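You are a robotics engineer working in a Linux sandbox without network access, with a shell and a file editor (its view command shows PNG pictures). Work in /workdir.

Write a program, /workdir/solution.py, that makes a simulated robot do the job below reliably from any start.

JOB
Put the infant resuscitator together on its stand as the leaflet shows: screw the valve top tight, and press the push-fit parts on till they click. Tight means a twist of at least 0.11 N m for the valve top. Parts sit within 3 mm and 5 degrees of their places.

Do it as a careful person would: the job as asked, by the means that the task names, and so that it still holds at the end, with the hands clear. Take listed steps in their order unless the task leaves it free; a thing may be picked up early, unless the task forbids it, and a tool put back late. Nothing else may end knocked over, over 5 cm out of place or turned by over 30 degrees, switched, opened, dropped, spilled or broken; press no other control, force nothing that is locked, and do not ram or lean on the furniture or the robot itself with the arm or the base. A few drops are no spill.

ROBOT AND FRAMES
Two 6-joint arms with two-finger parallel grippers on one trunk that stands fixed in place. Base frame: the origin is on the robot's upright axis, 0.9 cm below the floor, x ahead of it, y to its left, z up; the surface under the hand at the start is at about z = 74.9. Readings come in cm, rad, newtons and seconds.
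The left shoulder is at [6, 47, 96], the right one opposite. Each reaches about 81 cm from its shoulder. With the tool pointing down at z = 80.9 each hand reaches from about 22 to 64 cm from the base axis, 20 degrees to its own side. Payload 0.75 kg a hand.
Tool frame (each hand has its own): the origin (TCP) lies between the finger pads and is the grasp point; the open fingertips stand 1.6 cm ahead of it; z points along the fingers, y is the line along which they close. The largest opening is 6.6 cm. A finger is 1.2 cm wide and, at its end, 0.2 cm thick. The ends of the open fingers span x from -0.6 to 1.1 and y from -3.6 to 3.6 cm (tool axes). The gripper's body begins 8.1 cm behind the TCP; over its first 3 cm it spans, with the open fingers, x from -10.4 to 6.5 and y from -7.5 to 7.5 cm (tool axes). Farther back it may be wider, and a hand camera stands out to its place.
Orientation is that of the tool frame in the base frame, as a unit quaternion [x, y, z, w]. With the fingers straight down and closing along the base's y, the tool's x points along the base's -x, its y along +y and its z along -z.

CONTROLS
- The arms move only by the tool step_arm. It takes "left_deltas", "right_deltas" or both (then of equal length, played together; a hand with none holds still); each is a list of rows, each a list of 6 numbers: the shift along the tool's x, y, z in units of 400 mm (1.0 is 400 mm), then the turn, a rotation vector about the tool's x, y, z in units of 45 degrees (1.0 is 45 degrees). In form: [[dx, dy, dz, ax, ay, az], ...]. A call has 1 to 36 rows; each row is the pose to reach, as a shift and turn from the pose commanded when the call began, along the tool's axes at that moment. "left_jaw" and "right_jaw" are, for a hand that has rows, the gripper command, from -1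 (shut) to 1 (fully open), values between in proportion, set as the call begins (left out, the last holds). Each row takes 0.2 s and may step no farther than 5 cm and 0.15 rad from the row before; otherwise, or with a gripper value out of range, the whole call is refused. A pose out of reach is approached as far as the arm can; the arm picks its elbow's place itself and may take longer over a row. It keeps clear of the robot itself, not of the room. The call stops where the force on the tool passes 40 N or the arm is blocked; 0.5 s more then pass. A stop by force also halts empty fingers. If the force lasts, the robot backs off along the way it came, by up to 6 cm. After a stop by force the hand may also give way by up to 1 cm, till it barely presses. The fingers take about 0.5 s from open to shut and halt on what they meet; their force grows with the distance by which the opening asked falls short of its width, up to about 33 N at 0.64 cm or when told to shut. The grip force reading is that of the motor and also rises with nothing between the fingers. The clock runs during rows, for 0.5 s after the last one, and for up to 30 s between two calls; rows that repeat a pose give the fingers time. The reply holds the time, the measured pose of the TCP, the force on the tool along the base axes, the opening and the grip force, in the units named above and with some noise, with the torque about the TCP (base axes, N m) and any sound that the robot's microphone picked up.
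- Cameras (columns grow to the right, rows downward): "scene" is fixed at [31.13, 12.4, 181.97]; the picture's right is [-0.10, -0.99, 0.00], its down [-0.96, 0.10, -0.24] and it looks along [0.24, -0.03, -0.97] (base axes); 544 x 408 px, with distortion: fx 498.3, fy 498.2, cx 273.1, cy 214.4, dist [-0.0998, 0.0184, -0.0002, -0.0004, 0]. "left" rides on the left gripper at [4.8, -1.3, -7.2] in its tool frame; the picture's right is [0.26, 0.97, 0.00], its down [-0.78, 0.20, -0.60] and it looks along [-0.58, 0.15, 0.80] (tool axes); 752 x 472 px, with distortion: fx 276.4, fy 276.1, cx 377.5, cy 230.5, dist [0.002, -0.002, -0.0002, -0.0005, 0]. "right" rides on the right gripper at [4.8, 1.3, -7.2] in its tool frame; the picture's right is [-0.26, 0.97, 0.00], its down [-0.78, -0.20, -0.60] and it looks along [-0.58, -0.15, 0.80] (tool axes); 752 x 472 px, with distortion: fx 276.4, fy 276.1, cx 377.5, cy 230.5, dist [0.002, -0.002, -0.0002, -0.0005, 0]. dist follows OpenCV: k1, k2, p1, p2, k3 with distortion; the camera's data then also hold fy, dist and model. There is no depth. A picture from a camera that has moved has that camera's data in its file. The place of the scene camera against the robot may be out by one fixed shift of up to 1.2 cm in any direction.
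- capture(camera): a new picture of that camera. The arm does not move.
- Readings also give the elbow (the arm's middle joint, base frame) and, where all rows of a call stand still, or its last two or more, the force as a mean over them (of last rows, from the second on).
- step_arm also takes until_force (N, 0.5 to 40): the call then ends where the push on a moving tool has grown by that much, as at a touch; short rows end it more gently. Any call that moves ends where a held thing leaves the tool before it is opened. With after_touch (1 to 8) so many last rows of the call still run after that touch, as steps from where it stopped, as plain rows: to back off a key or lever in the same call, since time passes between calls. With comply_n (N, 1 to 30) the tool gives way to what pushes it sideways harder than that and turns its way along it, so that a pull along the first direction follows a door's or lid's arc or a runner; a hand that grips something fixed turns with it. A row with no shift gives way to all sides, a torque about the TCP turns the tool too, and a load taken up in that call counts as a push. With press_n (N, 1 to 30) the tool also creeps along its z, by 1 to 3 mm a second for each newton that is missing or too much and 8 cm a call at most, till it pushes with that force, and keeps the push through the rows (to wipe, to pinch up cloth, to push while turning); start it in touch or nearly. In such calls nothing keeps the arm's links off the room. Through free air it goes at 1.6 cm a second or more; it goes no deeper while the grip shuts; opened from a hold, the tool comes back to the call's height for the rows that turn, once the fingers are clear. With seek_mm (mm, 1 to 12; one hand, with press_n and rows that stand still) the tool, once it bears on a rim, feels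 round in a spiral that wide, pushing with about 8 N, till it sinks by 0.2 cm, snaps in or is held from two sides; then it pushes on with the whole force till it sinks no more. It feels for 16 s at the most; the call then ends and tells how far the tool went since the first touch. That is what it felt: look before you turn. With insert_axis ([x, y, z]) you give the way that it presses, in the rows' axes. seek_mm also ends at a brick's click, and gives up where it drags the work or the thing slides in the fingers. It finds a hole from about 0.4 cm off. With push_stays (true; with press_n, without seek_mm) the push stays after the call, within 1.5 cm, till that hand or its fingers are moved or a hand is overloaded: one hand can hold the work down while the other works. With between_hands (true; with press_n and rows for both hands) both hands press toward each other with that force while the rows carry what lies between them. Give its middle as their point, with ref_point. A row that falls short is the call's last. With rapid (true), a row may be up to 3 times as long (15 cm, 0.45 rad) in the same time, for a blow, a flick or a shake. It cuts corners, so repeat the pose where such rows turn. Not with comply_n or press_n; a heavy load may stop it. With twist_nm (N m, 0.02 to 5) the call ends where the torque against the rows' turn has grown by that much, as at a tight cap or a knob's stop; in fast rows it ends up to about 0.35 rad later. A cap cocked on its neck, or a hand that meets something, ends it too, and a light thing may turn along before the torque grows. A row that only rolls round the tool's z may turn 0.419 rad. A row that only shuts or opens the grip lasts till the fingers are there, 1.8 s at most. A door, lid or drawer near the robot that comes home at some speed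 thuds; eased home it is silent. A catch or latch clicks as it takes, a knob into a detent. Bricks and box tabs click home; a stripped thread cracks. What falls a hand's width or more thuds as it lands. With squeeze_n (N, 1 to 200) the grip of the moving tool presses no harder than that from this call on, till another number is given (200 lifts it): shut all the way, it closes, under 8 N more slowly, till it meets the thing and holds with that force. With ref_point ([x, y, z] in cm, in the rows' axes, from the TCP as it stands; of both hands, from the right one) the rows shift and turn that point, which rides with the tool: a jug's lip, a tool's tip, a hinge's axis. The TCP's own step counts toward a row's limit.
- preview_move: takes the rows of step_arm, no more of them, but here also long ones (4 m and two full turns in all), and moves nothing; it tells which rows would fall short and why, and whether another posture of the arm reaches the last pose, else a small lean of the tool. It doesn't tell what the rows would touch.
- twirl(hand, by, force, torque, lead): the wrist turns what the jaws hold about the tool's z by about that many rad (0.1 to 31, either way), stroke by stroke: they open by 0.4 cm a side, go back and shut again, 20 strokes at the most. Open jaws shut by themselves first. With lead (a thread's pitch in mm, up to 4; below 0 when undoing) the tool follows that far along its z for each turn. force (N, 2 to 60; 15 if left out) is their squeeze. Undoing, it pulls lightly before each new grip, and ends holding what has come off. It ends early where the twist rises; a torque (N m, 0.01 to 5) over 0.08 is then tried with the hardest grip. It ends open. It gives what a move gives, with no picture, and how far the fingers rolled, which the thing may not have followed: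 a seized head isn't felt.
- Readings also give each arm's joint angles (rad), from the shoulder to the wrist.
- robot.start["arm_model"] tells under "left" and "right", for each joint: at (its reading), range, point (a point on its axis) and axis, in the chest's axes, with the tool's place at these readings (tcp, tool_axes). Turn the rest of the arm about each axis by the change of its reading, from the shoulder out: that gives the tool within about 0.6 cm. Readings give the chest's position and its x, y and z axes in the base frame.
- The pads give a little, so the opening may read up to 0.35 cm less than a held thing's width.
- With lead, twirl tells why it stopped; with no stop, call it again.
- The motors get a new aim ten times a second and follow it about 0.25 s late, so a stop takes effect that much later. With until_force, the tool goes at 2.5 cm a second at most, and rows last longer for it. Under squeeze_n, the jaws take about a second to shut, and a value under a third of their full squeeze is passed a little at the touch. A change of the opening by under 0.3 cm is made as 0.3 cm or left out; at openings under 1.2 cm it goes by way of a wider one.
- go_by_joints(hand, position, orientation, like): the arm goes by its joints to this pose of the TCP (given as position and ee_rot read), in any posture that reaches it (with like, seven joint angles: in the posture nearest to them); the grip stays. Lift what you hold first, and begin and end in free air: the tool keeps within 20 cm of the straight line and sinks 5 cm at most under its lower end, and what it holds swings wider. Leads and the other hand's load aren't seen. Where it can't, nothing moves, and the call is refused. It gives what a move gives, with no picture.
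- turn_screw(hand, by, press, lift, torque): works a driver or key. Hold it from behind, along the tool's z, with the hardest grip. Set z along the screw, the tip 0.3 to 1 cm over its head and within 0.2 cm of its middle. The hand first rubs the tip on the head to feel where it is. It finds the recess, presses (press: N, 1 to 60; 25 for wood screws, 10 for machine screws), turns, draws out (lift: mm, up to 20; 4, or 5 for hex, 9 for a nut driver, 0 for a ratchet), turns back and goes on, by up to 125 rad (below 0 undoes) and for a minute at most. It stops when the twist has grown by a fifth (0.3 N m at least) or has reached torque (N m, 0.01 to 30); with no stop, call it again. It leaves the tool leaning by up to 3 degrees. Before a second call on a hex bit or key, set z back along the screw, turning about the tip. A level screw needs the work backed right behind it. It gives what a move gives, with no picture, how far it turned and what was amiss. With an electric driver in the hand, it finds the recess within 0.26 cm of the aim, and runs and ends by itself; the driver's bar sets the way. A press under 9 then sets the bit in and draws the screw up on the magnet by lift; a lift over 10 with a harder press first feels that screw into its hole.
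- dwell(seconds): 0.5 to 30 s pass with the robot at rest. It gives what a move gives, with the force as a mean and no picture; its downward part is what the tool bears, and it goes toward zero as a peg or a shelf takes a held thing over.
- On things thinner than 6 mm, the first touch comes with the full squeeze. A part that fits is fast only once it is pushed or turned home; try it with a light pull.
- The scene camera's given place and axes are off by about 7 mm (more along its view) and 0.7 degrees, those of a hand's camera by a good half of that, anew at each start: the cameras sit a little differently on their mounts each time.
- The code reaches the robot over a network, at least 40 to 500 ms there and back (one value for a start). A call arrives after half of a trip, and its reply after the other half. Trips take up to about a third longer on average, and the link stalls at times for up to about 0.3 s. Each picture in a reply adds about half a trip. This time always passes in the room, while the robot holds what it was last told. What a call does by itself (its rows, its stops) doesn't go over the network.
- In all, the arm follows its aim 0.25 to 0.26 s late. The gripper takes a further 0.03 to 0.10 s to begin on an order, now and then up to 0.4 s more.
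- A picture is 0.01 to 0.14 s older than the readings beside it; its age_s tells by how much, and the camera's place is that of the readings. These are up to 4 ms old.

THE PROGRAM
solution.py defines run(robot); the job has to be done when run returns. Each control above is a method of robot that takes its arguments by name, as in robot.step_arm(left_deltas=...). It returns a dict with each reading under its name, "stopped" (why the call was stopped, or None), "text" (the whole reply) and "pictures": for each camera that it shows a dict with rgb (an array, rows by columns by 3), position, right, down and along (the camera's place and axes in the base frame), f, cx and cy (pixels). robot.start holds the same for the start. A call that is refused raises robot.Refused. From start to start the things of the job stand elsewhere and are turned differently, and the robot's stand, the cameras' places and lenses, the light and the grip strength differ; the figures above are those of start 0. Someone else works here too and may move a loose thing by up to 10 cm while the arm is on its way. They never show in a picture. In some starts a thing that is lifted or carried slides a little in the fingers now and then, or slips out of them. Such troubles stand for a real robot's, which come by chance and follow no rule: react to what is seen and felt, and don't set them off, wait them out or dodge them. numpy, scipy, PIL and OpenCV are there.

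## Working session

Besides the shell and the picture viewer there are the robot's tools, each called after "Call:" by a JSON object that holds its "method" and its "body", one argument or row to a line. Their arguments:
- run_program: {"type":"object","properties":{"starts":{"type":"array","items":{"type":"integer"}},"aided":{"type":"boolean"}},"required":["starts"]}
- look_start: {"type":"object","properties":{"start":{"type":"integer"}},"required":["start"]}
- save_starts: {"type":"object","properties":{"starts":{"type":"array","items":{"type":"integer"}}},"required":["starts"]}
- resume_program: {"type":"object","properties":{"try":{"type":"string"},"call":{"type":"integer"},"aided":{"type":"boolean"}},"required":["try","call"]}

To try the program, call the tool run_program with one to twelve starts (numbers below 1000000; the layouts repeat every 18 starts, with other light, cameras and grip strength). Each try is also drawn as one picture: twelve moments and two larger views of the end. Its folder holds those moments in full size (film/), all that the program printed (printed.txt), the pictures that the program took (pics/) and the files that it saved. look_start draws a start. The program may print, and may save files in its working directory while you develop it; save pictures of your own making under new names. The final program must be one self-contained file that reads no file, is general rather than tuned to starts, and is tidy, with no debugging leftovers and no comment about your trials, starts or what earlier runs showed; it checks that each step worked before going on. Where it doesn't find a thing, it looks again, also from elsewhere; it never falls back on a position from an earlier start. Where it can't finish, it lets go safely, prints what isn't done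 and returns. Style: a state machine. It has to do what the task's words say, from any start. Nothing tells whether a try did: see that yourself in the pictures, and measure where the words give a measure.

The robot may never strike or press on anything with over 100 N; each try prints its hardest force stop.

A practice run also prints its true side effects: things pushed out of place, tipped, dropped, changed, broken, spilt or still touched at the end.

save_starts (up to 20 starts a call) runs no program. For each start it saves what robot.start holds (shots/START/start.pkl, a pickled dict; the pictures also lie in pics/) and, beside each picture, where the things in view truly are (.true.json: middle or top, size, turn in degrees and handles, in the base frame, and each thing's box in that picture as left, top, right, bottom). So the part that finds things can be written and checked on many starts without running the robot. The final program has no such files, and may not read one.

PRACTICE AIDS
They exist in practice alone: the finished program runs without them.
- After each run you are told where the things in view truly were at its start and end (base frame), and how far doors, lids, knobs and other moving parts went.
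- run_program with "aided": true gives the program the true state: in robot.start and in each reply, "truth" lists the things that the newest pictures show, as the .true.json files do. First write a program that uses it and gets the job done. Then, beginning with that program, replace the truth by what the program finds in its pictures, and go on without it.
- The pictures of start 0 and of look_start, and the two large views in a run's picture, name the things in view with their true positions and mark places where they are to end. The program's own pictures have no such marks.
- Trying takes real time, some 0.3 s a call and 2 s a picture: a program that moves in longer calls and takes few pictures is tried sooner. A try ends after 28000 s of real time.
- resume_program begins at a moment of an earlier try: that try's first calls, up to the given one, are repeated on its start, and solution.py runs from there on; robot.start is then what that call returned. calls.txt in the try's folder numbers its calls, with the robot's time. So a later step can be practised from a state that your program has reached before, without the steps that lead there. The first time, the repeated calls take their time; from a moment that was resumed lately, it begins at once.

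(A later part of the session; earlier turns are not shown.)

```bash
cd /workdir && wc -l src/*.py && cat src/h_job.py | head -620
```

```text
   241 src/a_geometry.py
   173 src/b_parts.py
   199 src/c_arm.py
   208 src/d_estimate.py
   261 src/e_vision.py
   455 src/f_world.py
   238 src/g_search.py
   804 src/h_job.py
  2579 total


# ---------------------------------------------------------------------------------------------
# The job
# ---------------------------------------------------------------------------------------------

TILTS = np.radians(np.arange(-180, 180, 5))
ROLL = np.eye(6)[5]
# Where a hand surveys the table from: how far ahead and outward, and its turn inward and tilt.
LOOKOUTS = [(25, 30, 0, -0.15), (36, 18, 0.5, 0.1), (42, 28, 0, 0.05), (48, 34, 0, 0.25), (36, 42, -0.15, 0)]
SIDE_ARM = 0.4                  # its handiest bearing, from the line to the right shoulder
TIGHT = 0.22                    # N m as the motor reads it; the wrist's own friction is about 0.03 of that
NUDGE = 3.0                     # how far a part is slid at a time
SLID = [0.25, 0.05, 0.25, 0.05, 0.12, 0.05]                      # how far a part may have shifted in the fingers
BY_THE_SIDE = {BAG: Grip(9.7, 5.95, 6.6, give=0.5, bite=0.5),    # where it narrows, so that it cannot slide up
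               BODY: Grip(1.45, 4.0, 5.4, bite=0.5),             # clear of the bag and the thread
               LIMITER: Grip(0.84, 3.9, 5.6, bite=0.45, endwise=True)}      # together with the side arm under it


class Job:
    """A state machine: each state is a method that does one step, checks it and returns the next state.

    Getting ready:      survey > search > calibrate > choose_spot (> pull_stand)
    For each part:      (sight_side_arm >) approach (> search) > pick (> nudge) > carry (> put_down, hand_over)
                        > align > insert,
      if it is laid on:   release > check
      if it is pushed on: push > release > check (> press_home, squeeze_home, mend > check)
      the valve top:      steady > hold_body > screw > let_go > release > check
    Ending:             sight_side_arm > square_up > finish
    Trouble in any state leads to recover, and too much of it to give_up.
    """

    def __init__(self, robot):
        self.link = Link(robot)
        self.world = World(self.link)
        self.things, self.hands = self.world.things, self.world.hands
        self.to_do = list(LEAFLET_ORDER)
        self.tries = collections.Counter()
        self.hand, self.grip, self.seat, self.spot = self.hands[0], None, None, None
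        self.tight = False

    def run(self, state):
        while state:
            state = self.step(state)

    def step(self, state):
        try:
            return state()
        except (Trouble, ValueError, LookupError, cv2.error) as trouble:
            print(f"{state.__name__}: {trouble}")
            return self.recover if self.may_try("recover", 10) and not isinstance(trouble, Hopeless) else self.give_up

    def may_try(self, what, times):
        """Counts an attempt at something, for the part that is being mounted."""
        self.tries[what, len(self.to_do)] += 1
        return self.tries[what, len(self.to_do)] <= times

    # What the states share

    @property
    def kind(self):
        return self.to_do[0] if self.to_do else None

    @property
    def part(self):
        return self.things.get(self.kind)

    @property
    def held(self):
        return self.part and self.part.parent is self.hand

    @property
    def fast(self):
        """Whether the part has clicked home or is screwed tight."""
        return {"push": self.link.clicks > 0, "screw": self.tight, "lay": False}[self.kind.fit]

    @property
    def tower(self):
        return [self.things[kind] for kind in [STAND] + LEAFLET_ORDER if kind not in self.to_do]

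    def astray(self):
        """The part's pose on its seat."""
        return inv(self.seat) @ self.part.pose_on(self.things[self.kind.on])

    def height(self):
        return self.astray()[2, 3]

    def askew(self):
        """Whether the diverter's spout is too far out of line with the side arm; more passes after each retry."""
        allowed = min(0.055 + 0.01 * self.tries["take off", len(self.to_do)], 0.08)
        return self.kind is DIVERTER and abs(heading(self.astray())) > allowed

    def foot(self):
        """The held part's foot in the tool's frame."""
        return self.part.pose_on(self.hand)[:3, 3]

    def goal(self, height):
        """The tool's pose that puts the held part so far above its seat."""
        return self.things[self.kind.on].pose @ self.seat @ shift(z=height) @ inv(self.part.pose_on(self.hand))

    def sees(self, hand, thing, *others):
        picture = hand.look()
        for other in others:
            self.world.measure(picture, other)
        return self.world.measure(picture, thing).seen

    def shake_tower(self, turn=0.012):
        """The tower stands loosely in the socket, so it may lean when it is touched, and turn by its side arm."""
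        if HOUSING not in self.to_do:
            turn = FIXED if BODY in self.to_do else max(turn, 0.04 * (self.kind is LIMITER))
            self.things[HOUSING].loosen([0.05, 0.05, 0.03, 0.008, 0.008, turn])

    def expect_on_seat(self):
        spread = [0.1, 0.1, 0.3, 0.05, 0.05, FIXED if self.kind.round else 0.1]
        self.world.place(self.kind, self.things[self.kind.on], self.seat, spread)

    def view_part(self, distance, elevation):
        """Points the hand's camera at the part; the diverter is seen with its spout to one side, clear of the tube."""
        centre, spout = self.part.centre, self.part.pose[:3, 0]
        self.hand.view(centre, distance, elevation, self.hand.broadside(centre, spout) * (self.kind is DIVERTER))

    def watch(self):
        """Measures the part and the top of the tower with both hands' cameras; tells if the part was seen."""
        seen = any([self.sees(hand, self.part, *self.tower[-6:]) for hand in (self.hand.other, self.hand)])
        if seen:
            self.world.mind_spout([hand.picture for hand in self.hands], self.part)
        return seen

    def holds(self):
        """Whether the part is still felt or seen between the fingers; if it is seen, it is measured there."""
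        gap = self.hand.arm.gap
        if gap < min(0.3 * self.grip.width - 0.15, 0.5):
            return False
        for spread in (0.3, 1.0, 3.0):
            self.part.loosen(spread * np.array(SLID))
            if self.sees(self.hand, self.part):
                return norm(self.part.centre - put(self.hand.pose, TIP)) < self.kind.size + 0.7
        return gap > 0.18

    def reach(self, hand, thing, held, q, opening, tolerance=0.35):
        """Brings the open fingers down round a thing, making sure on the way that it is still there."""
        hand.travel(hand.arm.ik(raised(thing.pose @ held, 5), q), jaw=opening)
        for rise in (5, 2):
            if rise < 5:
                hand.line(raised(thing.pose @ held, rise))
            if not self.sees(hand, thing):
                raise Trouble(f"the {thing.kind.name} is no longer where it was")
        hand.correct(raised(thing.pose @ held, 2), tolerance=0.12)
        if not hand.arrive(thing.pose @ held, tolerance=tolerance):
            raise Trouble(f"the fingers do not get down to the {thing.kind.name}")

    def close_in(self, space, thing, grip, holds):
        """Shuts the fingers gently on a thing above the table, in the best of these holds, coming along them."""
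        hand, name, poses = space.hand, thing.kind.name, thing.pose @ holds
        q, cost = space.postures(poses, grip.opening, *(poses @ shift(z=z) for z in (-2, -4, -6)))
        if np.isinf(cost.min()):
            raise Trouble(f"the {name} cannot be held")
        held, q = holds[cost.argmin()], q[cost.argmin()]
        hand.travel(hand.arm.ik(thing.pose @ held @ shift(z=-6), q), jaw=grip.opening)
        self.shake_tower()
        for back in (2.5, 0):
            if not self.sees(hand, thing):
                raise Trouble(f"the {name} is no longer where it was")
            hand.line(thing.pose @ held @ shift(z=-back), 0.2)
        hand.arrive(thing.pose @ held)
        hand.touch(grip)

    def take_by_the_side(self, hand, thing, also=()):
        """Grips a part of the tower with the fingers about level, clear also of these postures of the other arm."""
        grip = BY_THE_SIDE[thing.kind]
        yaw, tilt, side = grid(YAWS, np.radians(np.arange(75, 121, 5)), (-1, 1))
        self.close_in(Space(hand, also=also), thing, grip, grip.pose(yaw, tilt * side))
        hand.arm.set_jaw(0)
        if abs(grip.misfit(hand.arm.gap)) > 2:
            raise Trouble(f"the fingers missed the {thing.kind.name}")

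    def note_hold(self, hand, grip):
        """Notes that the part is now between this hand's fingers, which have centred it."""
        self.hand, self.grip = hand, grip
        pose = self.part.pose_on(hand)
        self.part.settle(hand, shift(y=grip.off - put(pose, grip.height * UP)[1]) @ pose, 0.5 * np.array(SLID))

    @staticmethod
    def leave_by_the_side(hand, thing):
        hand.relax()
        hand.arm.set_jaw(BY_THE_SIDE[thing.kind].opening)
        hand.line(hand.pose @ shift(z=-6))

    # Getting ready

    def sweep(self):
        """A search in new pictures: from the scene camera and from each free hand, a little elsewhere every time."""
        if not self.may_try("search", 7):
            raise Hopeless("there is nowhere else to look")
        count = self.tries["search", len(self.to_do)] - 1
        aside = shift(*(count > 0) * spin(Z, 2.4 * count)[:2, 0] * [3, 7])
        for hand in self.hands:
            hand.park()
        pictures = [self.world.look("scene")]
        for hand in [self.hand.other] if self.held else self.hands:
            for x, y, turn, tilt in LOOKOUTS:
                pose = aside @ shift(x, hand.outward * y, 109) @ pointing(-hand.outward * turn, tilt)
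                q = hand.arm.ik(pose, hand.rest)
                if Space(hand).clearance(q, OPEN) > 2:
                    hand.travel(q.clip(hand.arm.low + 0.08, hand.arm.high - 0.08), jaw=OPEN)
                    pictures.append(hand.look())
            hand.park()
        return Search(self.world, pictures)

    def survey(self):
        """Finds how the hands' cameras sit and brings the arms to rest."""
        for hand in self.hands:
            hand.arm.anchor()
            self.world.measure_fingers(hand.look(), hand)
            hand.arm.follow([hand.rest])
        return self.search

    def search(self):
        """Looks for the loose parts on the table; one that was lost over the tower may have fallen onto its seat."""
        self.sweep().find_all(self.to_do)
        if self.part:
            return self.calibrate if self.kind is HOUSING else self.approach
        if self.seat is None:
            return self.search
        self.expect_on_seat()
        return self.check

    def calibrate(self):
        """Looks at the stand from several sides, which shows how the arms' readings err."""
        stand = self.things[STAND]
        for hand in self.hands:
            seen = 0
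            for distance, elevation, bearing in ((24, 0.7, 0.7), (22, 0.7, -0.7), (18, 1.3, 0)):
                hand.view(stand.centre, distance, elevation, bearing)
                seen += self.sees(hand, stand, *self.world.near(hand.pose[:3, 3], 25, stand))
            hand.park()
            if seen < 2:
                raise Trouble("the stand is no longer where it was")
        return self.choose_spot

    def choose_spot(self):
        """Finds a free place for the stand where a hand can stand upright above the valve top."""
        stand = self.things[STAND]
        here = stand.centre[:2]
        spots = here + np.stack(grid(np.arange(-24, 25), np.arange(-24, 25)), 1)
        spots = spots[norm(spots - here, axis=1).argsort()]
        left, right = (norm(spots - hand.arm.shoulder[:2], axis=1) for hand in self.hands)
        cost = (0.3 * (left - 60).clip(0) ** 2 + 0.3 * (right - 58).clip(0) ** 2
                + 4 * (np.minimum(left, right) - 54).clip(0) ** 2 + 0.3 * norm(spots - here, axis=1))
        others = [thing for thing in self.world.everything if thing is not stand and thing.parent is stand.parent]
        others = cKDTree(np.vstack([put(thing.pose, thing.kind.skin)[:, :2] for thing in others]))
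        plate = put(stand.pose, STAND.skin[(np.abs(STAND.skin).max(1) > 7) & (STAND.skin[:, 2] < 0.1)])[:, :2] - here
        room = min(others.query(plate + here)[0].min() - 0.1, 1.5)
        i = next(i for i in cost.argsort() if i == 0 or (
            self.world.inland(plate + spots[i]).min() > 1
            and others.query(plate + np.linspace(here, spots[i], 12)[:, None], distance_upper_bound=2)[0].min() > room))
        dbg(here, spots[i], left[i], right[i], cost[0], cost[i])
        if cost[0] - cost[i] < 15 or not self.may_try("pull", 4):
            return self.carry if self.held else self.approach
        self.spot = spots[i]
        return self.put_down if self.held else self.pull_stand

    def pull_stand(self):
        """Takes the stand by the wall of its socket and slides it, bearing some of its weight."""
        stand, grip = self.things[STAND], STAND.grip
        way = np.r_[self.spot - stand.centre[:2], 0]
        yaw, tilt = grid(YAWS, np.radians(np.arange(0, 41, 5)))
        holds = grip.pose(yaw, tilt)
        plans = []
        for hand in self.hands:
            space = Space(hand, [stand])
            q, cost = space.from_above(stand.pose @ holds, grip.opening, 5)
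            cost += space.cost(hand.arm.ik(shift(*way) @ stand.pose @ holds, q), grip.opening) + 2 * tilt ** 2
            lever = abs(np.cross(stand.centre - hand.arm.shoulder, unit(way))[2])
            plans.append((cost.min() + lever / 60, hand, holds[cost.argmin()], q[cost.argmin()]))
        cost, hand, held, q = min(plans, key=lambda plan: plan[0])
        if np.isinf(cost):
            return self.approach
        self.hand = hand
        self.reach(hand, stand, held, q, grip.opening)
        hand.arm.set_jaw(0)
        start, extra = hand.pose, np.zeros(6)
        hand.arm.urge = np.array([0, -1, -1, 0, 0, 0])
        hand.arm.glide(hand.bearing(start, 4 * UP))
        for share in [*np.linspace(0, 1, int(norm(way) / 2.5) + 2)[1:], 1, 1]:
            pose = shift(*way * share) @ start
            if hand.arm.glide(hand.bearing(pose, 4 * UP + 4 * unit(way)) + extra, 6):
                break
            extra[0] = np.clip(extra[0] + 0.7 * (hand.arm.ik(pose, q) - hand.q)[0], -0.08, 0.08)
        hand.relax()
        hand.arm.set_jaw(grip.opening)
        moved = shift(*(put(hand.pose, TIP) - put(start, TIP))[:2])
        self.world.note(STAND, moved @ stand.pose, 1.0)
        hand.line(shift(z=5) @ hand.pose)
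        self.find_stand(hand)
        return self.choose_spot

    def find_stand(self, hand):
        stand = self.things[STAND]
        hand.view(stand.centre, 22, 0.8)
        picture = hand.look()
        if not (self.world.measure(picture, stand).seen
                or self.world.measure(picture, self.world.note(STAND, stand.pose, 2.0)).seen):
< truncated lines 313-366 >
... (lean(pose @ holds) > np.pi - 1.1)
        holds, tilt = holds[fair], tilt[fair]
        q, cost = Space(hand, [self.part], bare=self.part).from_above(pose @ holds, grip.opening, 5)
        if np.isinf(cost).all():
            return np.inf, None, None
        space, mounting = Space(hand, [self.part]), np.full(len(holds), np.inf)
        if not (kind.round or grip.inverted):
            mounting = np.min([space.from_above(seat @ holds, grip.opening, kind.rise)[1] for seat in self.seats()], 0)
        elif not (grip.endwise or grip.inverted):
            for each in np.unique(tilt[np.isfinite(cost)]):
                poses = shift(z=kind.drop) @ self.seats() @ grip.pose(0, each)
                mounting[tilt == each] = space.from_above(poses, grip.opening, kind.rise)[1].min()
        cost += np.minimum(mounting + 0.5 * np.sin(tilt) ** 2, 10 + 5 * np.abs(tilt)) + 4 * slant[fair]
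        dbg('hold', hand.side, cost.min(), np.degrees(tilt[cost.argmin()]), slant[fair][cost.argmin()], q[cost.argmin()])
        return cost.min(), holds[cost.argmin()], q[cost.argmin()]

    def pick(self):
        """Grips the part and lifts it; a thin flange is first drawn away from whatever it could catch under."""
        kind, part = self.kind, self.part
        grips = [kind.capsized] if kind.capsized and lean(part.pose) > 2.4 else [kind.grip, *kind.spares]
        for hand, grip in itertools.product((self.hand, self.hand.other), grips):
            cost, held, q = self.plan_hold(hand, grip)
            if np.isfinite(cost):
                break
        else:
            if part.parent is self.world.table and not self.may_try("make sure", 3):
                return self.nudge
            raise Trouble(f"the {kind.name} cannot be taken where it is")
        self.hand = hand
        hand.other.park()
        self.reach(hand, part, held, q, grip.opening)
        hand.touch(grip)
        hand.arm.set_jaw(0)
        if abs(grip.misfit(hand.arm.gap)) > 1 and self.may_try("grip again", 2):
            hand.arm.set_jaw(grip.opening)
            raise Trouble(f"the fingers have no good hold on the {kind.name}")
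        self.note_hold(hand, grip)
        against = self.world.footprints(part)
        against = against[norm(against - part.centre[:2], axis=1) < kind.size + 0.5]
        if kind.fit == "lay" and len(against):
            hand.line(shift(*0.6 * unit(part.centre[:2] - against.mean(0)), 0.15) @ hand.pose, 0.1, free=False)
        hand.line(raised(hand.pose, 5))
        if not self.holds():
            raise Trouble(f"the {kind.name} did not come along")
        return self.carry

    def nudge(self):
        """Slides a part that the fingers cannot get round a little way, to a freer or nearer place."""
        hand, kind, part = self.hand, self.kind, self.part
        spot, opening = np.r_[part.centre[:2], self.world.floor(part.centre) + 0.7], kind.size / 2
        bearing, run_up, yaw, tilt = grid(YAWS[::2], (1.2, 2.5), np.arange(-0.9, 1, 0.3), np.arange(0, 1.1, 0.1))
        ways = spin(Z, bearing)[:, :3, 0]
        rear = (ways @ (put(part.pose, kind.skin) - spot).T).min(1)
        tools = pointing(azimuth(spot - hand.arm.shoulder) + yaw, tilt) @ shift(*-TIP)
        starts, ends = (shift(*(spot + ways * far[:, None]).T) @ tools for far in (rear - run_up, rear + NUDGE))
        q, cost = Space(hand).from_above(starts, opening, 5)
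        cost += Space(hand, [part]).from_above(ends, opening, 5)[1]
        places = spot + np.multiply.outer(np.linspace(0, NUDGE, 5), ways)
        room = self.world.elbow_room(part, places)
        awkward = (kind.size + 4 - room).clip(0) + 0.3 * norm(places - hand.arm.shoulder, axis=-1)
        better = (awkward[-1] < awkward[0]) & (room.min(0) > np.minimum(room[0], kind.size) - 0.2)
        cost += np.where(better, awkward[-1], np.inf)
        best = cost.argmin()
        dbg('nudge', hand.side, cost[best], np.degrees([bearing[best], yaw[best], tilt[best]]), room[:, best])
        if np.isinf(cost[best]) or not self.may_try("nudge", 3):
            raise Trouble(f"the {kind.name} can be neither taken nor slid where it is")
        self.reach(hand, part, inv(part.pose) @ starts[best], q[best], opening)
        hand.line(ends[best], 0.1)
        hand.line(raised(hand.pose, 5))
        self.world.note(kind, shift(*NUDGE * ways[best]) @ part.pose, 1.0)
        return self.approach

    def carry(self):
        """Brings the part above its seat, and the other hand's camera beside it."""
        hand, kind, part = self.hand, self.kind, self.part
        if self.grip.inverted:
            return self.hand_over
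        seats = self.seats()
        poses = shift(z=kind.drop) @ seats @ inv(part.pose_on(hand))
        q, cost = Space(hand, [part]).from_above(poses, self.grip.width + 1, kind.rise)
        if np.isinf(cost.min()) or self.grip.endwise:
            return self.put_down
        self.seat, low = inv(self.things[kind.on].pose) @ seats[cost.argmin()], q[cost.argmin()]
        high = hand.arm.ik(self.goal(kind.drop + kind.rise), low)
        hand.travel(high)
        entry = put(seats[0], kind.entry * UP)
        bearing = 0.7 * hand.other.broadside(entry, self.things[BODY].pose[:3, 0]) if kind is LIMITER else 0.0
        hand.other.view(entry, 15, 0.4, bearing, [(low, OPEN), (high, OPEN)])
        return self.align

    def put_down(self):
        """Sets the part down on a free spot, to take it afresh.

        If it can be stood up, it is turned as it is to be mounted; else it is laid with its top toward the arm.
        """
        hand, kind, part = self.hand, self.kind, self.part
        hand.other.park()
        spots = self.world.free_spots(hand, part)[:6]
        which, yaw, tilt = grid(range(len(spots)), YAWS[::2], np.radians(np.arange(-60, 61, 5)))
        held, outward = part.pose_on(hand), azimuth(spots[which] - hand.arm.shoulder)
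        lying = pointing(yaw, tilt) @ held
        lying[:, :3, 3] = spots[which] - lying[:, :3, :3] @ kind.centre
        lying[:, 2, 3] = spots[which, 2] + 0.25 - (lying[:, 2, :3] @ kind.skin.T).min(1)
        poses = lying @ inv(held)
        q, cost = Space(hand, [part]).from_above(poses, self.grip.opening, 4)
        seat = self.seats()[0]
        turn = wrap(heading(lying) - outward - heading(seat) + azimuth(seat[:3, 3] - hand.arm.shoulder))
        standing = 5 * lean(lying) + np.abs(turn) * (not kind.round)
        laid = 12 + 2 * (spin(Z, -outward) @ lying)[:, 0, 2]
        daring = 0.8 + 0.15 * self.tries["put down", len(self.to_do)]
        best = (cost + np.where(lean(lying) < daring * kind.steady, standing, laid)).argmin()
        dbg('pd', np.degrees(lean(lying)[best]), np.degrees(tilt[best]), 'min', np.degrees(lean(lying)[np.isfinite(cost)].min(initial=9)))
        if np.isinf(cost[best]) or not self.may_try("put down", 6):
            raise Trouble(f"there is no place to set the {kind.name} down")
        hand.travel(hand.arm.ik(raised(poses[best], 4), q[best]))
        hand.arrive(poses[best])
        hand.arm.set_jaw(self.grip.opening)
        self.world.let_fall(part)
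        hand.withdraw()
        return self.choose_spot if kind is HOUSING else self.approach

    def hand_over(self):
        """Passes a part that lay upside down to the other hand, which then has it the right way round."""
        giver, taker, part, grip = self.hand, self.hand.other, self.part, self.kind.grip
        taker.park()
        *places, roll = grid(np.arange(25, 56, 5), np.arange(-24, 25, 6), np.arange(14, 36, 7), YAWS[::3])
        places = put(self.world.table.pose, np.stack(places, 1))
        x, y, _ = (unit(places - giver.arm.shoulder) - unit(places - taker.arm.shoulder)).T
        poses = shift(*places.T) @ pointing(np.arctan2(y, x), np.pi / 2) @ spin(Z, roll)
        facing = poses @ shift(z=2 * TIP[2]) @ spin(X, np.pi)
        q, cost = Space(giver).postures(poses, OPEN, poses @ shift(z=-6))
        cost += Space(taker, [part]).postures(facing, OPEN, facing @ shift(z=-6))[1]
        cost += 0.1 * (15 - self.world.inland(places)).clip(0) + 0.02 * places[:, 2]
        if np.isinf(cost.min()):
            raise Trouble(f"there is no room to hand the {self.kind.name} over")
        giver.travel(q[cost.argmin()])
        if not self.holds():
            raise Trouble(f"the {self.kind.name} has left the fingers")
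        self.close_in(Space(taker, [part], bare=part), part, grip, grip.pose(YAWS, 0))
        if abs(grip.misfit(taker.arm.gap)) > 2 or taker.arm.gap < 0.15:
            raise Trouble(f"the fingers missed the {self.kind.name}")
        taker.arm.set_jaw(0)
        giver.arm.set_jaw(self.grip.opening)
        self.note_hold(taker, grip)
        giver.line(giver.pose @ shift(z=-6))
        giver.park()
        if not self.holds():
            raise Trouble(f"the {self.kind.name} has left the fingers")
        return self.carry

    # Mounting it

    def align(self):
        """Brings the part right over its seat, as both hands' cameras see it."""
        hand, kind = self.hand, self.kind
        if not self.holds():
            raise Trouble(f"the {kind.name} has left the fingers")
        if self.grip.misfit(hand.arm.gap) < -1 and self.may_try("grip again", 2):
            return self.put_down
        self.shake_tower()
        picture = hand.other.look()
        if not any([self.world.measure(picture, thing).seen for thing in self.tower]):
            raise Trouble("the stand is no longer where it was")
        self.watch()
        if self.world.mind_knob(picture, self.part) and self.may_try("turn round", 3):
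            return self.carry
        hand.line(self.goal(kind.entry + 0.7), 0.15)
        self.watch()
        return self.insert

    def lower(self, depth, beside):
        """Lowers the part in short steps, keeping it over its seat, until it is so deep or bears on something."""
        hand, stalls = self.hand, 0
        while self.height() > depth + 0.1 and stalls < 3:
            height = self.height()
            threading = abs(height - self.kind.narrows - 0.2) < 0.6
            if not stalls:
                hand.correct(beside @ self.goal(height), self.foot(), 0.06 if threading else 0.15, free=False)
            step = min(0.3 if threading else 0.6, height - depth + 0.1) + 0.12 * stalls
            hand.line(beside @ self.goal(height - step), 0.1, free=False)
            stalls = stalls + 1 if self.height() > height - 0.06 else 0
            dbg('lower', stalls, self.astray()[:3, 3], hand.arm.gap, self.link.reply[hand.side + '_ft_force'][2])

    def insert(self):
        """Lowers the part onto its seat; where it catches on a rim, it is lifted and aimed a little aside."""
        hand, kind = self.hand, self.kind
        count = self.tries["insert", len(self.to_do)]
        beside = shift(*spin(Z, 2.4 * count)[:2, 0] * 0.035 * np.sqrt(max(count - 1, 0)))
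        for depth in sorted({max(kind.narrows - 0.5, kind.drop), kind.drop}, reverse=True):
            self.lower(depth, beside)
            self.shake_tower()
            if not self.holds():
                raise Trouble(f"the {kind.name} has left the fingers")
            self.watch()
            dbg('seen', self.astray()[:3, 3], np.degrees(lean(self.astray())))
            caught = self.height() > min(depth + 1.1, kind.narrows - 0.22)
            if caught or norm(self.astray()[:2, 3]) > 0.7 or lean(self.astray()) > 0.2:
                hand.line(shift(z=kind.entry + 1.0 - self.height()) @ hand.pose, 0.15)
                if not self.may_try("insert", 20):
                    raise Trouble(f"the {kind.name} does not go on")
                return self.carry if count % 3 == 2 or lean(self.astray()) > 0.1 else self.align
        return {"push": self.push, "screw": self.steady, "lay": self.release}[kind.fit]

    def push(self):
        """Pushes the part as hard as it can be without sliding in the fingers.

        Two are only set on lightly: the diverter, whose turn is checked before it clicks, and the limiter.
        """
        hand = self.hand
        hand.press(self.goal(0), self.foot(), 5 if self.kind in (DIVERTER, LIMITER) else 0.55 * hand.arm.grip_force)
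        return self.release

    def release(self):
        """Lets go of the part and draws the fingers off it; a pinch is eased first, so the wall does not cling."""
        self.hand.relax()
        if self.kind.grip.off:
            self.hand.arm.set_jaw(0, GENTLY)
        self.hand.arm.set_jaw(self.kind.grip.opening)
        self.expect_on_seat()
        self.hand.withdraw()
        return self.check

    def check(self):
        """Goes on to the next part only if this one is seen in its place and has clicked, where it should."""
        kind = self.kind
        self.things[STAND].loosen([0.1, 0.1, 0.01, 0.001, 0.001, 0.01])
        self.shake_tower()
        seen = self.watch() and self.height() > -0.5
        if not seen and not self.fast:
            self.expect_on_seat()
            self.view_part(16, 0.7)
            seen = self.watch() or self.world.measure_above(self.hand.picture, self.part)
        seated = norm(self.astray()[:3, 3]) < 0.28 and lean(self.astray()) < 0.08
        dbg('CHECK', kind.name, seen, self.fast, self.astray()[:3, 3], np.degrees(lean(self.astray())), np.degrees(heading(self.astray())), truth(kind))
        popped = self.link.pops and self.link.clicks < (kind.fit == "push")
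        if popped and self.may_try("mend", 2):
            return self.mend
        if not popped and (self.fast or (seen and seated and kind.fit == "lay")):
            self.to_do.pop(0)
            self.seat, self.link.clicks, self.link.pops, self.world.whim = None, 0, 0, 0
            return self.sight_side_arm if self.kind in (DIVERTER, LIMITER, None) else self.approach
        if not seen:
            self.world.forget(kind)
            raise Trouble(f"the {kind.name} did not stay on")
        started = self.height() < kind.narrows - 0.2 and not self.askew()
        if started and kind.fit == "screw":
            return self.hold_body
        if started and kind is LIMITER and self.may_try("squeeze", 3):
            return self.squeeze_home
        if started and kind.ledge and self.may_try("press", 4):
            return self.press_home
        if popped:
            raise Hopeless("a joint has come loose and does not click home again")
        if not self.may_try("take off", 5):
            raise Trouble(f"the {kind.name} does not go home")
        return self.approach

    def press_home(self):
        """Presses on the part from above with both fingertips; on the diverter only with its spout seen in line."""
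        hand, part, (radius, height) = self.hand, self.part, self.kind.ledge
        hand.other.park()
        opening = max(2 * radius - 0.2, 0)
        yaw, tilt = grid(YAWS, np.radians(np.arange(-55, 56, 5)))
        presses = shift(z=height + 0.5) @ pointing(yaw, tilt) @ shift(-TIP[0] - 0.4 * np.sign(tilt), 0, -TIP[2])
```

```bash
cd /workdir && sed -n 308,372p src/h_job.py; sed -n 618,804p src/h_job.py
```

```text
    def sight_side_arm(self):
        """Looks how the tower is turned, since the next step goes by the valve body's side arm."""
        left, right = self.hands
        left.park()
        right.view(self.things[BODY].centre, 18, 0.5)
        self.shake_tower(0.08)
        picture = right.look()
        if not {thing.kind for thing in self.tower if self.world.measure(picture, thing).seen} & {BODY, LIMITER}:
            raise Trouble("the valve body is no longer where it was")
        return self.approach if self.to_do else self.square_up

    def approach(self):
        """Takes a close look at the part and at what lies round it, and another if it is not where it was."""
        if not self.part:
            return self.search
        was, axis, count = self.part.centre, self.part.pose[:3, 2], self.tries["look", len(self.to_do)]
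        self.hand = hand = min(self.hands, key=lambda hand: norm(was - hand.arm.shoulder))
        hand.other.park()
        bearing = 0.7 * np.sin(2.1 * count) + 0.8 * hand.broadside(was, axis) * (self.kind is LIMITER)
        hand.view(was, 16 + self.kind.size, 1.0, bearing)
        picture, around = hand.look(), self.world.near(was, 18, *self.tower)
        Search(self.world, [picture]).find_again([thing for thing in around if thing.parent is self.world.table])
        if self.part and norm(self.part.centre - was) < 0.8:
            self.world.mind_knob(picture, self.part)
            self.world.mind_hollow(picture, self.part)
            return self.pick
        self.world.false_leads[self.kind].append(was)
        return self.approach if self.may_try("look", 30) and count % 3 < 2 else self.search

    def seats(self):
        """The poses that the part may end in, one for each turn about the tower's axis that the leaflet allows."""
        base = self.things[self.kind.on].pose @ self.kind.seat
        if self.kind is BODY:
            yaws = heading(self.things[STAND].pose) + np.arange(4) * np.pi / 2
            yaws = yaws[np.abs(wrap(yaws - azimuth(self.hands[1].arm.shoulder - base[:3, 3]) - SIDE_ARM)) < 0.82]
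        elif self.kind is DIVERTER:
            yaws = heading(self.things[BODY].pose) + np.array([np.pi])
        else:
            yaws = YAWS
        return base @ spin(Z, yaws - heading(base))

    def plan_hold(self, hand, grip):
        """The cost, tool pose and posture of the best way to hold the part, both to take it and to mount it."""
        kind, pose = self.kind, self.part.pose
        step = 10 if abs(pose[2, 2]) > 0.9 else 5
        yaw, tilt = grid(np.radians(np.arange(0, 360, step)) + np.arctan2(pose[2, 1], pose[2, 0]), TILTS)
        holds = grip.pose(yaw, tilt)
        slant = np.abs((pose @ holds)[:, 2, 1])
        fair = (slant < 0.66) & (lean(pose @ holds) > np.pi - 1.1)
        holds, tilt = holds[fair], tilt[fair]
        q, cost = Space(hand, [self.part], bare=self.part).from_above(pose @ holds, grip.opening, 5)
        if np.isinf(cost).all():
            return np.inf, None, None
        space, mounting = Space(hand, [self.part]), np.full(len(holds), np.inf)
        if not (kind.round or grip.inverted):
            mounting = np.min([space.from_above(seat @ holds, grip.opening, kind.rise)[1] for seat in self.seats()], 0)
        elif not (grip.endwise or grip.inverted):
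            for each in np.unique(tilt[np.isfinite(cost)]):
                poses = shift(z=kind.drop) @ self.seats() @ grip.pose(0, each)
                mounting[tilt == each] = space.from_above(poses, grip.opening, kind.rise)[1].min()
        cost += np.minimum(mounting + 0.5 * np.sin(tilt) ** 2, 10 + 5 * np.abs(tilt)) + 4 * slant[fair]
        dbg('hold', hand.side, cost.min(), np.degrees(tilt[cost.argmin()]), slant[fair][cost.argmin()], q[cost.argmin()])
        return cost.min(), holds[cost.argmin()], q[cost.argmin()]

        opening = max(2 * radius - 0.2, 0)
        yaw, tilt = grid(YAWS, np.radians(np.arange(-55, 56, 5)))
        presses = shift(z=height + 0.5) @ pointing(yaw, tilt) @ shift(-TIP[0] - 0.4 * np.sign(tilt), 0, -TIP[2])
        q, cost = Space(hand).from_above(part.pose @ presses, opening, 5)
        spout_hidden = (self.kind is DIVERTER) * (np.cos(yaw) > 0.6)
        best = (cost + tilt ** 2 + 2 * spout_hidden).argmin()
        dbg('press yaw', np.degrees(yaw[best]), np.degrees(tilt[best]), cost[best], np.degrees(yaw[(cost + tilt ** 2).argmin()]), (cost + tilt ** 2).min())
        if np.isinf(cost[best]):
            raise Trouble(f"the {self.kind.name} cannot be pressed from above")
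        self.reach(hand, part, presses[best], q[best], opening, 0.9)
        pose = shift(z=-0.5) @ part.pose @ presses[best]
        self.world.mind_spout([hand.picture], part)
        dbg('before press', np.degrees(heading(self.astray())), truth(self.kind), truth(BODY))
        if not self.askew():
            hand.press(pose, TIP, 34 if self.kind.fit == "push" else 6)
        hand.line(shift(z=2) @ hand.pose)
        hand.withdraw()
        self.expect_on_seat()
        return self.check

    def squeeze_home(self):
        """Squeezes the limiter and the side arm together, since a hard push on that arm would tip the tower."""
        left, self.hand = self.hands
        left.park()
        self.take_by_the_side(self.hand, self.part)
        if not self.fast:
            self.hand.press(self.hand.pose, TIP, 5 * self.tries["squeeze", len(self.to_do)])
        self.leave_by_the_side(self.hand, self.part)
        self.expect_on_seat()
        return self.check

    def mend(self):
        """A joint has popped loose: presses the bag and the valve body down again, until one of them clicks."""
        hand, clicks = self.hand, self.link.clicks
        hand.other.park()
        for kind in (BAG, BODY):
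            if kind not in self.to_do and self.link.clicks <= clicks:
                self.take_by_the_side(hand, self.things[kind])
                hand.press(hand.pose, TIP, 36)
                self.leave_by_the_side(hand, self.things[kind])
        self.view_part(16, 0.7)
        return self.check

    def steady(self):
        """Sets the valve top on its thread and leaves the screwing to the hand that is nearer."""
        body = self.things[BODY]
        self.hand.press(self.goal(0), self.foot(), 6)
        self.hand.relax()
        self.hand.arm.set_jaw(TOP.grip.opening)
        self.part.loosen([0.05, 0.05, 0.1, 0.02, 0.02, FIXED], body)
        self.hand = min(self.hands, key=lambda hand: norm(body.centre - hand.arm.shoulder))
        return self.hold_body

    def upright_on_top(self):
        """The posture, with the wrist not rolled, that holds the valve top most nearly along its axis."""
        arm, foot = self.hand.arm, self.part.pose[:3, 3]
        x, y, _ = foot - arm.shoulder
        poses = pointing(np.arctan2(y, x), np.radians(np.arange(60))) @ shift(z=-TIP[2])
        q = arm.ik(shift(*foot + TOP.grip.height * UP) @ poses, self.hand.rest)
        return q[(self.hand.room(q)[:, 2] > 0).argmax()]

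    def hold_body(self):
        """The other hand takes the valve body from the side, so that it cannot turn along."""
        hand, helper, body = self.hand, self.hand.other, self.things[BODY]
        upright = self.upright_on_top()
        if norm(hand.pose[:3, 3] - self.part.centre) > 3:
            helper.withdraw()
            helper.park()
            hand.travel(hand.arm.ik(hand.arm.fk(upright) @ shift(5, 0, -1), upright), jaw=TOP.grip.opening)
            self.sees(hand, self.part, body)
            hand.line(hand.arm.fk(self.upright_on_top()))
        self.take_by_the_side(helper, body, [(upright + roll * ROLL, OPEN) for roll in np.arange(-3, 3.1, 0.4)])
        return self.screw

    def twist(self, more):
        replies = [self.link.reply] + [self.link.call("dwell", seconds=0.5) for _ in range(more)]
        return np.mean([reply[self.hand.side + "_torque"][2] for reply in replies])

    def screw(self):
        """One stroke of the wrist, or less if the twist shows that the valve top is tight."""
        hand, arm, top = self.hand, self.hand.arm, self.part
        if not self.may_try("stroke", 12):
            raise Trouble("the valve top does not get tight")
        arm.set_jaw(TOP.grip.opening)
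        top.settle(self.things[BODY], shift(z=self.height()) @ self.seat, [0.03, 0.03, 0.2, 0.01, 0.01, FIXED])
        q = hand.as_read(arm.ik(raised(hand.pose, 0.4), hand.q))
        arm.follow([q, q * (1 - ROLL) - 2.75 * ROLL])
        self.shake_tower()
        self.watch()
        pose = arm.fk(self.upright_on_top() * (1 - ROLL) + hand.q * ROLL)
        if not hand.arrive(pose, TIP * UP):
            return self.screw
        hand.touch(TOP.grip)
        arm.set_jaw(0, 20)
        dbg('stroke', self.astray()[:3, 3], np.degrees(np.pi - lean(pose)), truth(TOP), truth(BODY))
        if abs(arm.gap - TOP.grip.width) > 0.5:
            raise Trouble("the fingers missed the valve top")
        aim = hand.bearing(hand.pose, -3 * UP)
        for angle in np.arange(0.3, 5.5, 0.3):
            if arm.drive([aim + angle * ROLL] * 2):
                break
            if self.twist(0) > TIGHT - 0.03 and self.twist(5) > TIGHT:
                dbg('tight', angle, self.twist(5), self.height())
                self.tight = self.height() < 0.35
                if self.tight:
                    return self.let_go
        return self.screw

    def let_go(self):
        """The other hand lets go of the valve body, after pressing it home again if it has popped loose."""
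        helper = self.hand.other
        self.hand.relax()
        if self.link.clicks < 0:
            helper.press(helper.pose, TIP, 26)
        self.leave_by_the_side(helper, self.things[BODY])
        return self.release

    # Ending

    def square_up(self):
        """Turns the whole resuscitator in the socket until side arm and spout are square to the stand."""
        if self.link.clicks < 0:
            raise Hopeless("a joint has come loose")
        hand, grip = self.hands[1], LIMITER.grip
        stand, housing, body, limiter = (self.things[kind] for kind in (STAND, HOUSING, BODY, LIMITER))
        turns = np.array([wrap(4 * heading(self.things[kind].pose_on(stand))) / 4 for kind in (BODY, DIVERTER)])
        turn = turns.mean()
        dbg('askew', np.degrees(turns), truth(BODY), truth(DIVERTER), truth(STAND))
        holds = grip.pose(*grid(YAWS, TILTS[np.abs(TILTS) < 1.6]))
        q, cost = Space(hand, [limiter]).from_above(limiter.pose @ holds, grip.opening, 5)
        if abs(turn) < np.radians(2) or np.isinf(cost.min()) or not self.may_try("square up", 3):
            return self.finish if np.abs(turns).max() < np.radians(5) else self.give_up
        self.reach(hand, limiter, holds[cost.argmin()], q[cost.argmin()], grip.opening)
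        hand.touch(grip)
        hand.line(body.pose @ spin(Z, -turn) @ inv(body.pose) @ hand.pose, 0.1)
        hand.arm.set_jaw(grip.opening)
        housing.settle(stand, housing.pose_on(stand) @ spin(Z, -turn), [0.1, 0.1, 0.05, 0.01, 0.01, 0.1])
        hand.withdraw()
        return self.sight_side_arm

    def finish(self):
        for hand in self.hands:
            hand.park()
        print("The resuscitator is put together.")

    def recover(self):
        """Gets the hands clear, keeping hold of the part if it is still held, and looks where the stand is."""
        self.world.whim = min(self.world.whim + 1, 3)
        for hand in self.hands:
            hand.arm.anchor()
        if self.held and self.fast:
            return self.release
        if self.held and not self.holds():
            if self.seat is not None and norm(self.astray()[:2, 3]) > 3:
                self.seat = None
            self.world.forget(self.kind)
        for hand in [self.hand.other] if self.held else self.hands:
            hand.get_clear()
        if STAND not in self.things:
            return self.search
        self.find_stand(self.hand.other)
        if not self.to_do:
            return self.sight_side_arm
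        if self.part and self.part.parent in self.tower:
            return self.check
        if self.held:
            return self.choose_spot if self.kind is HOUSING else self.carry
        if self.part and self.tries["recover", len(self.to_do)] % 3 == 0:
            self.world.false_leads[self.kind].append(self.part.centre)
            return self.search
        return self.calibrate if self.kind is HOUSING else self.approach

    def give_up(self):
        """Sets down what is held, gets the hands clear and says what is left to do."""
        steps = [self.put_down] if self.held else []
        self.tries.clear()
        for step in steps + [hand.get_clear for hand in self.hands]:
            try:
                step()
            except Trouble as trouble:
                print(f"give_up: {trouble}")
        print("Not done:", ", ".join(f"mounting the {kind.name}" for kind in self.to_do) or "squaring up")


def run(robot):
    job = Job(robot)
    job.run(job.survey)
```

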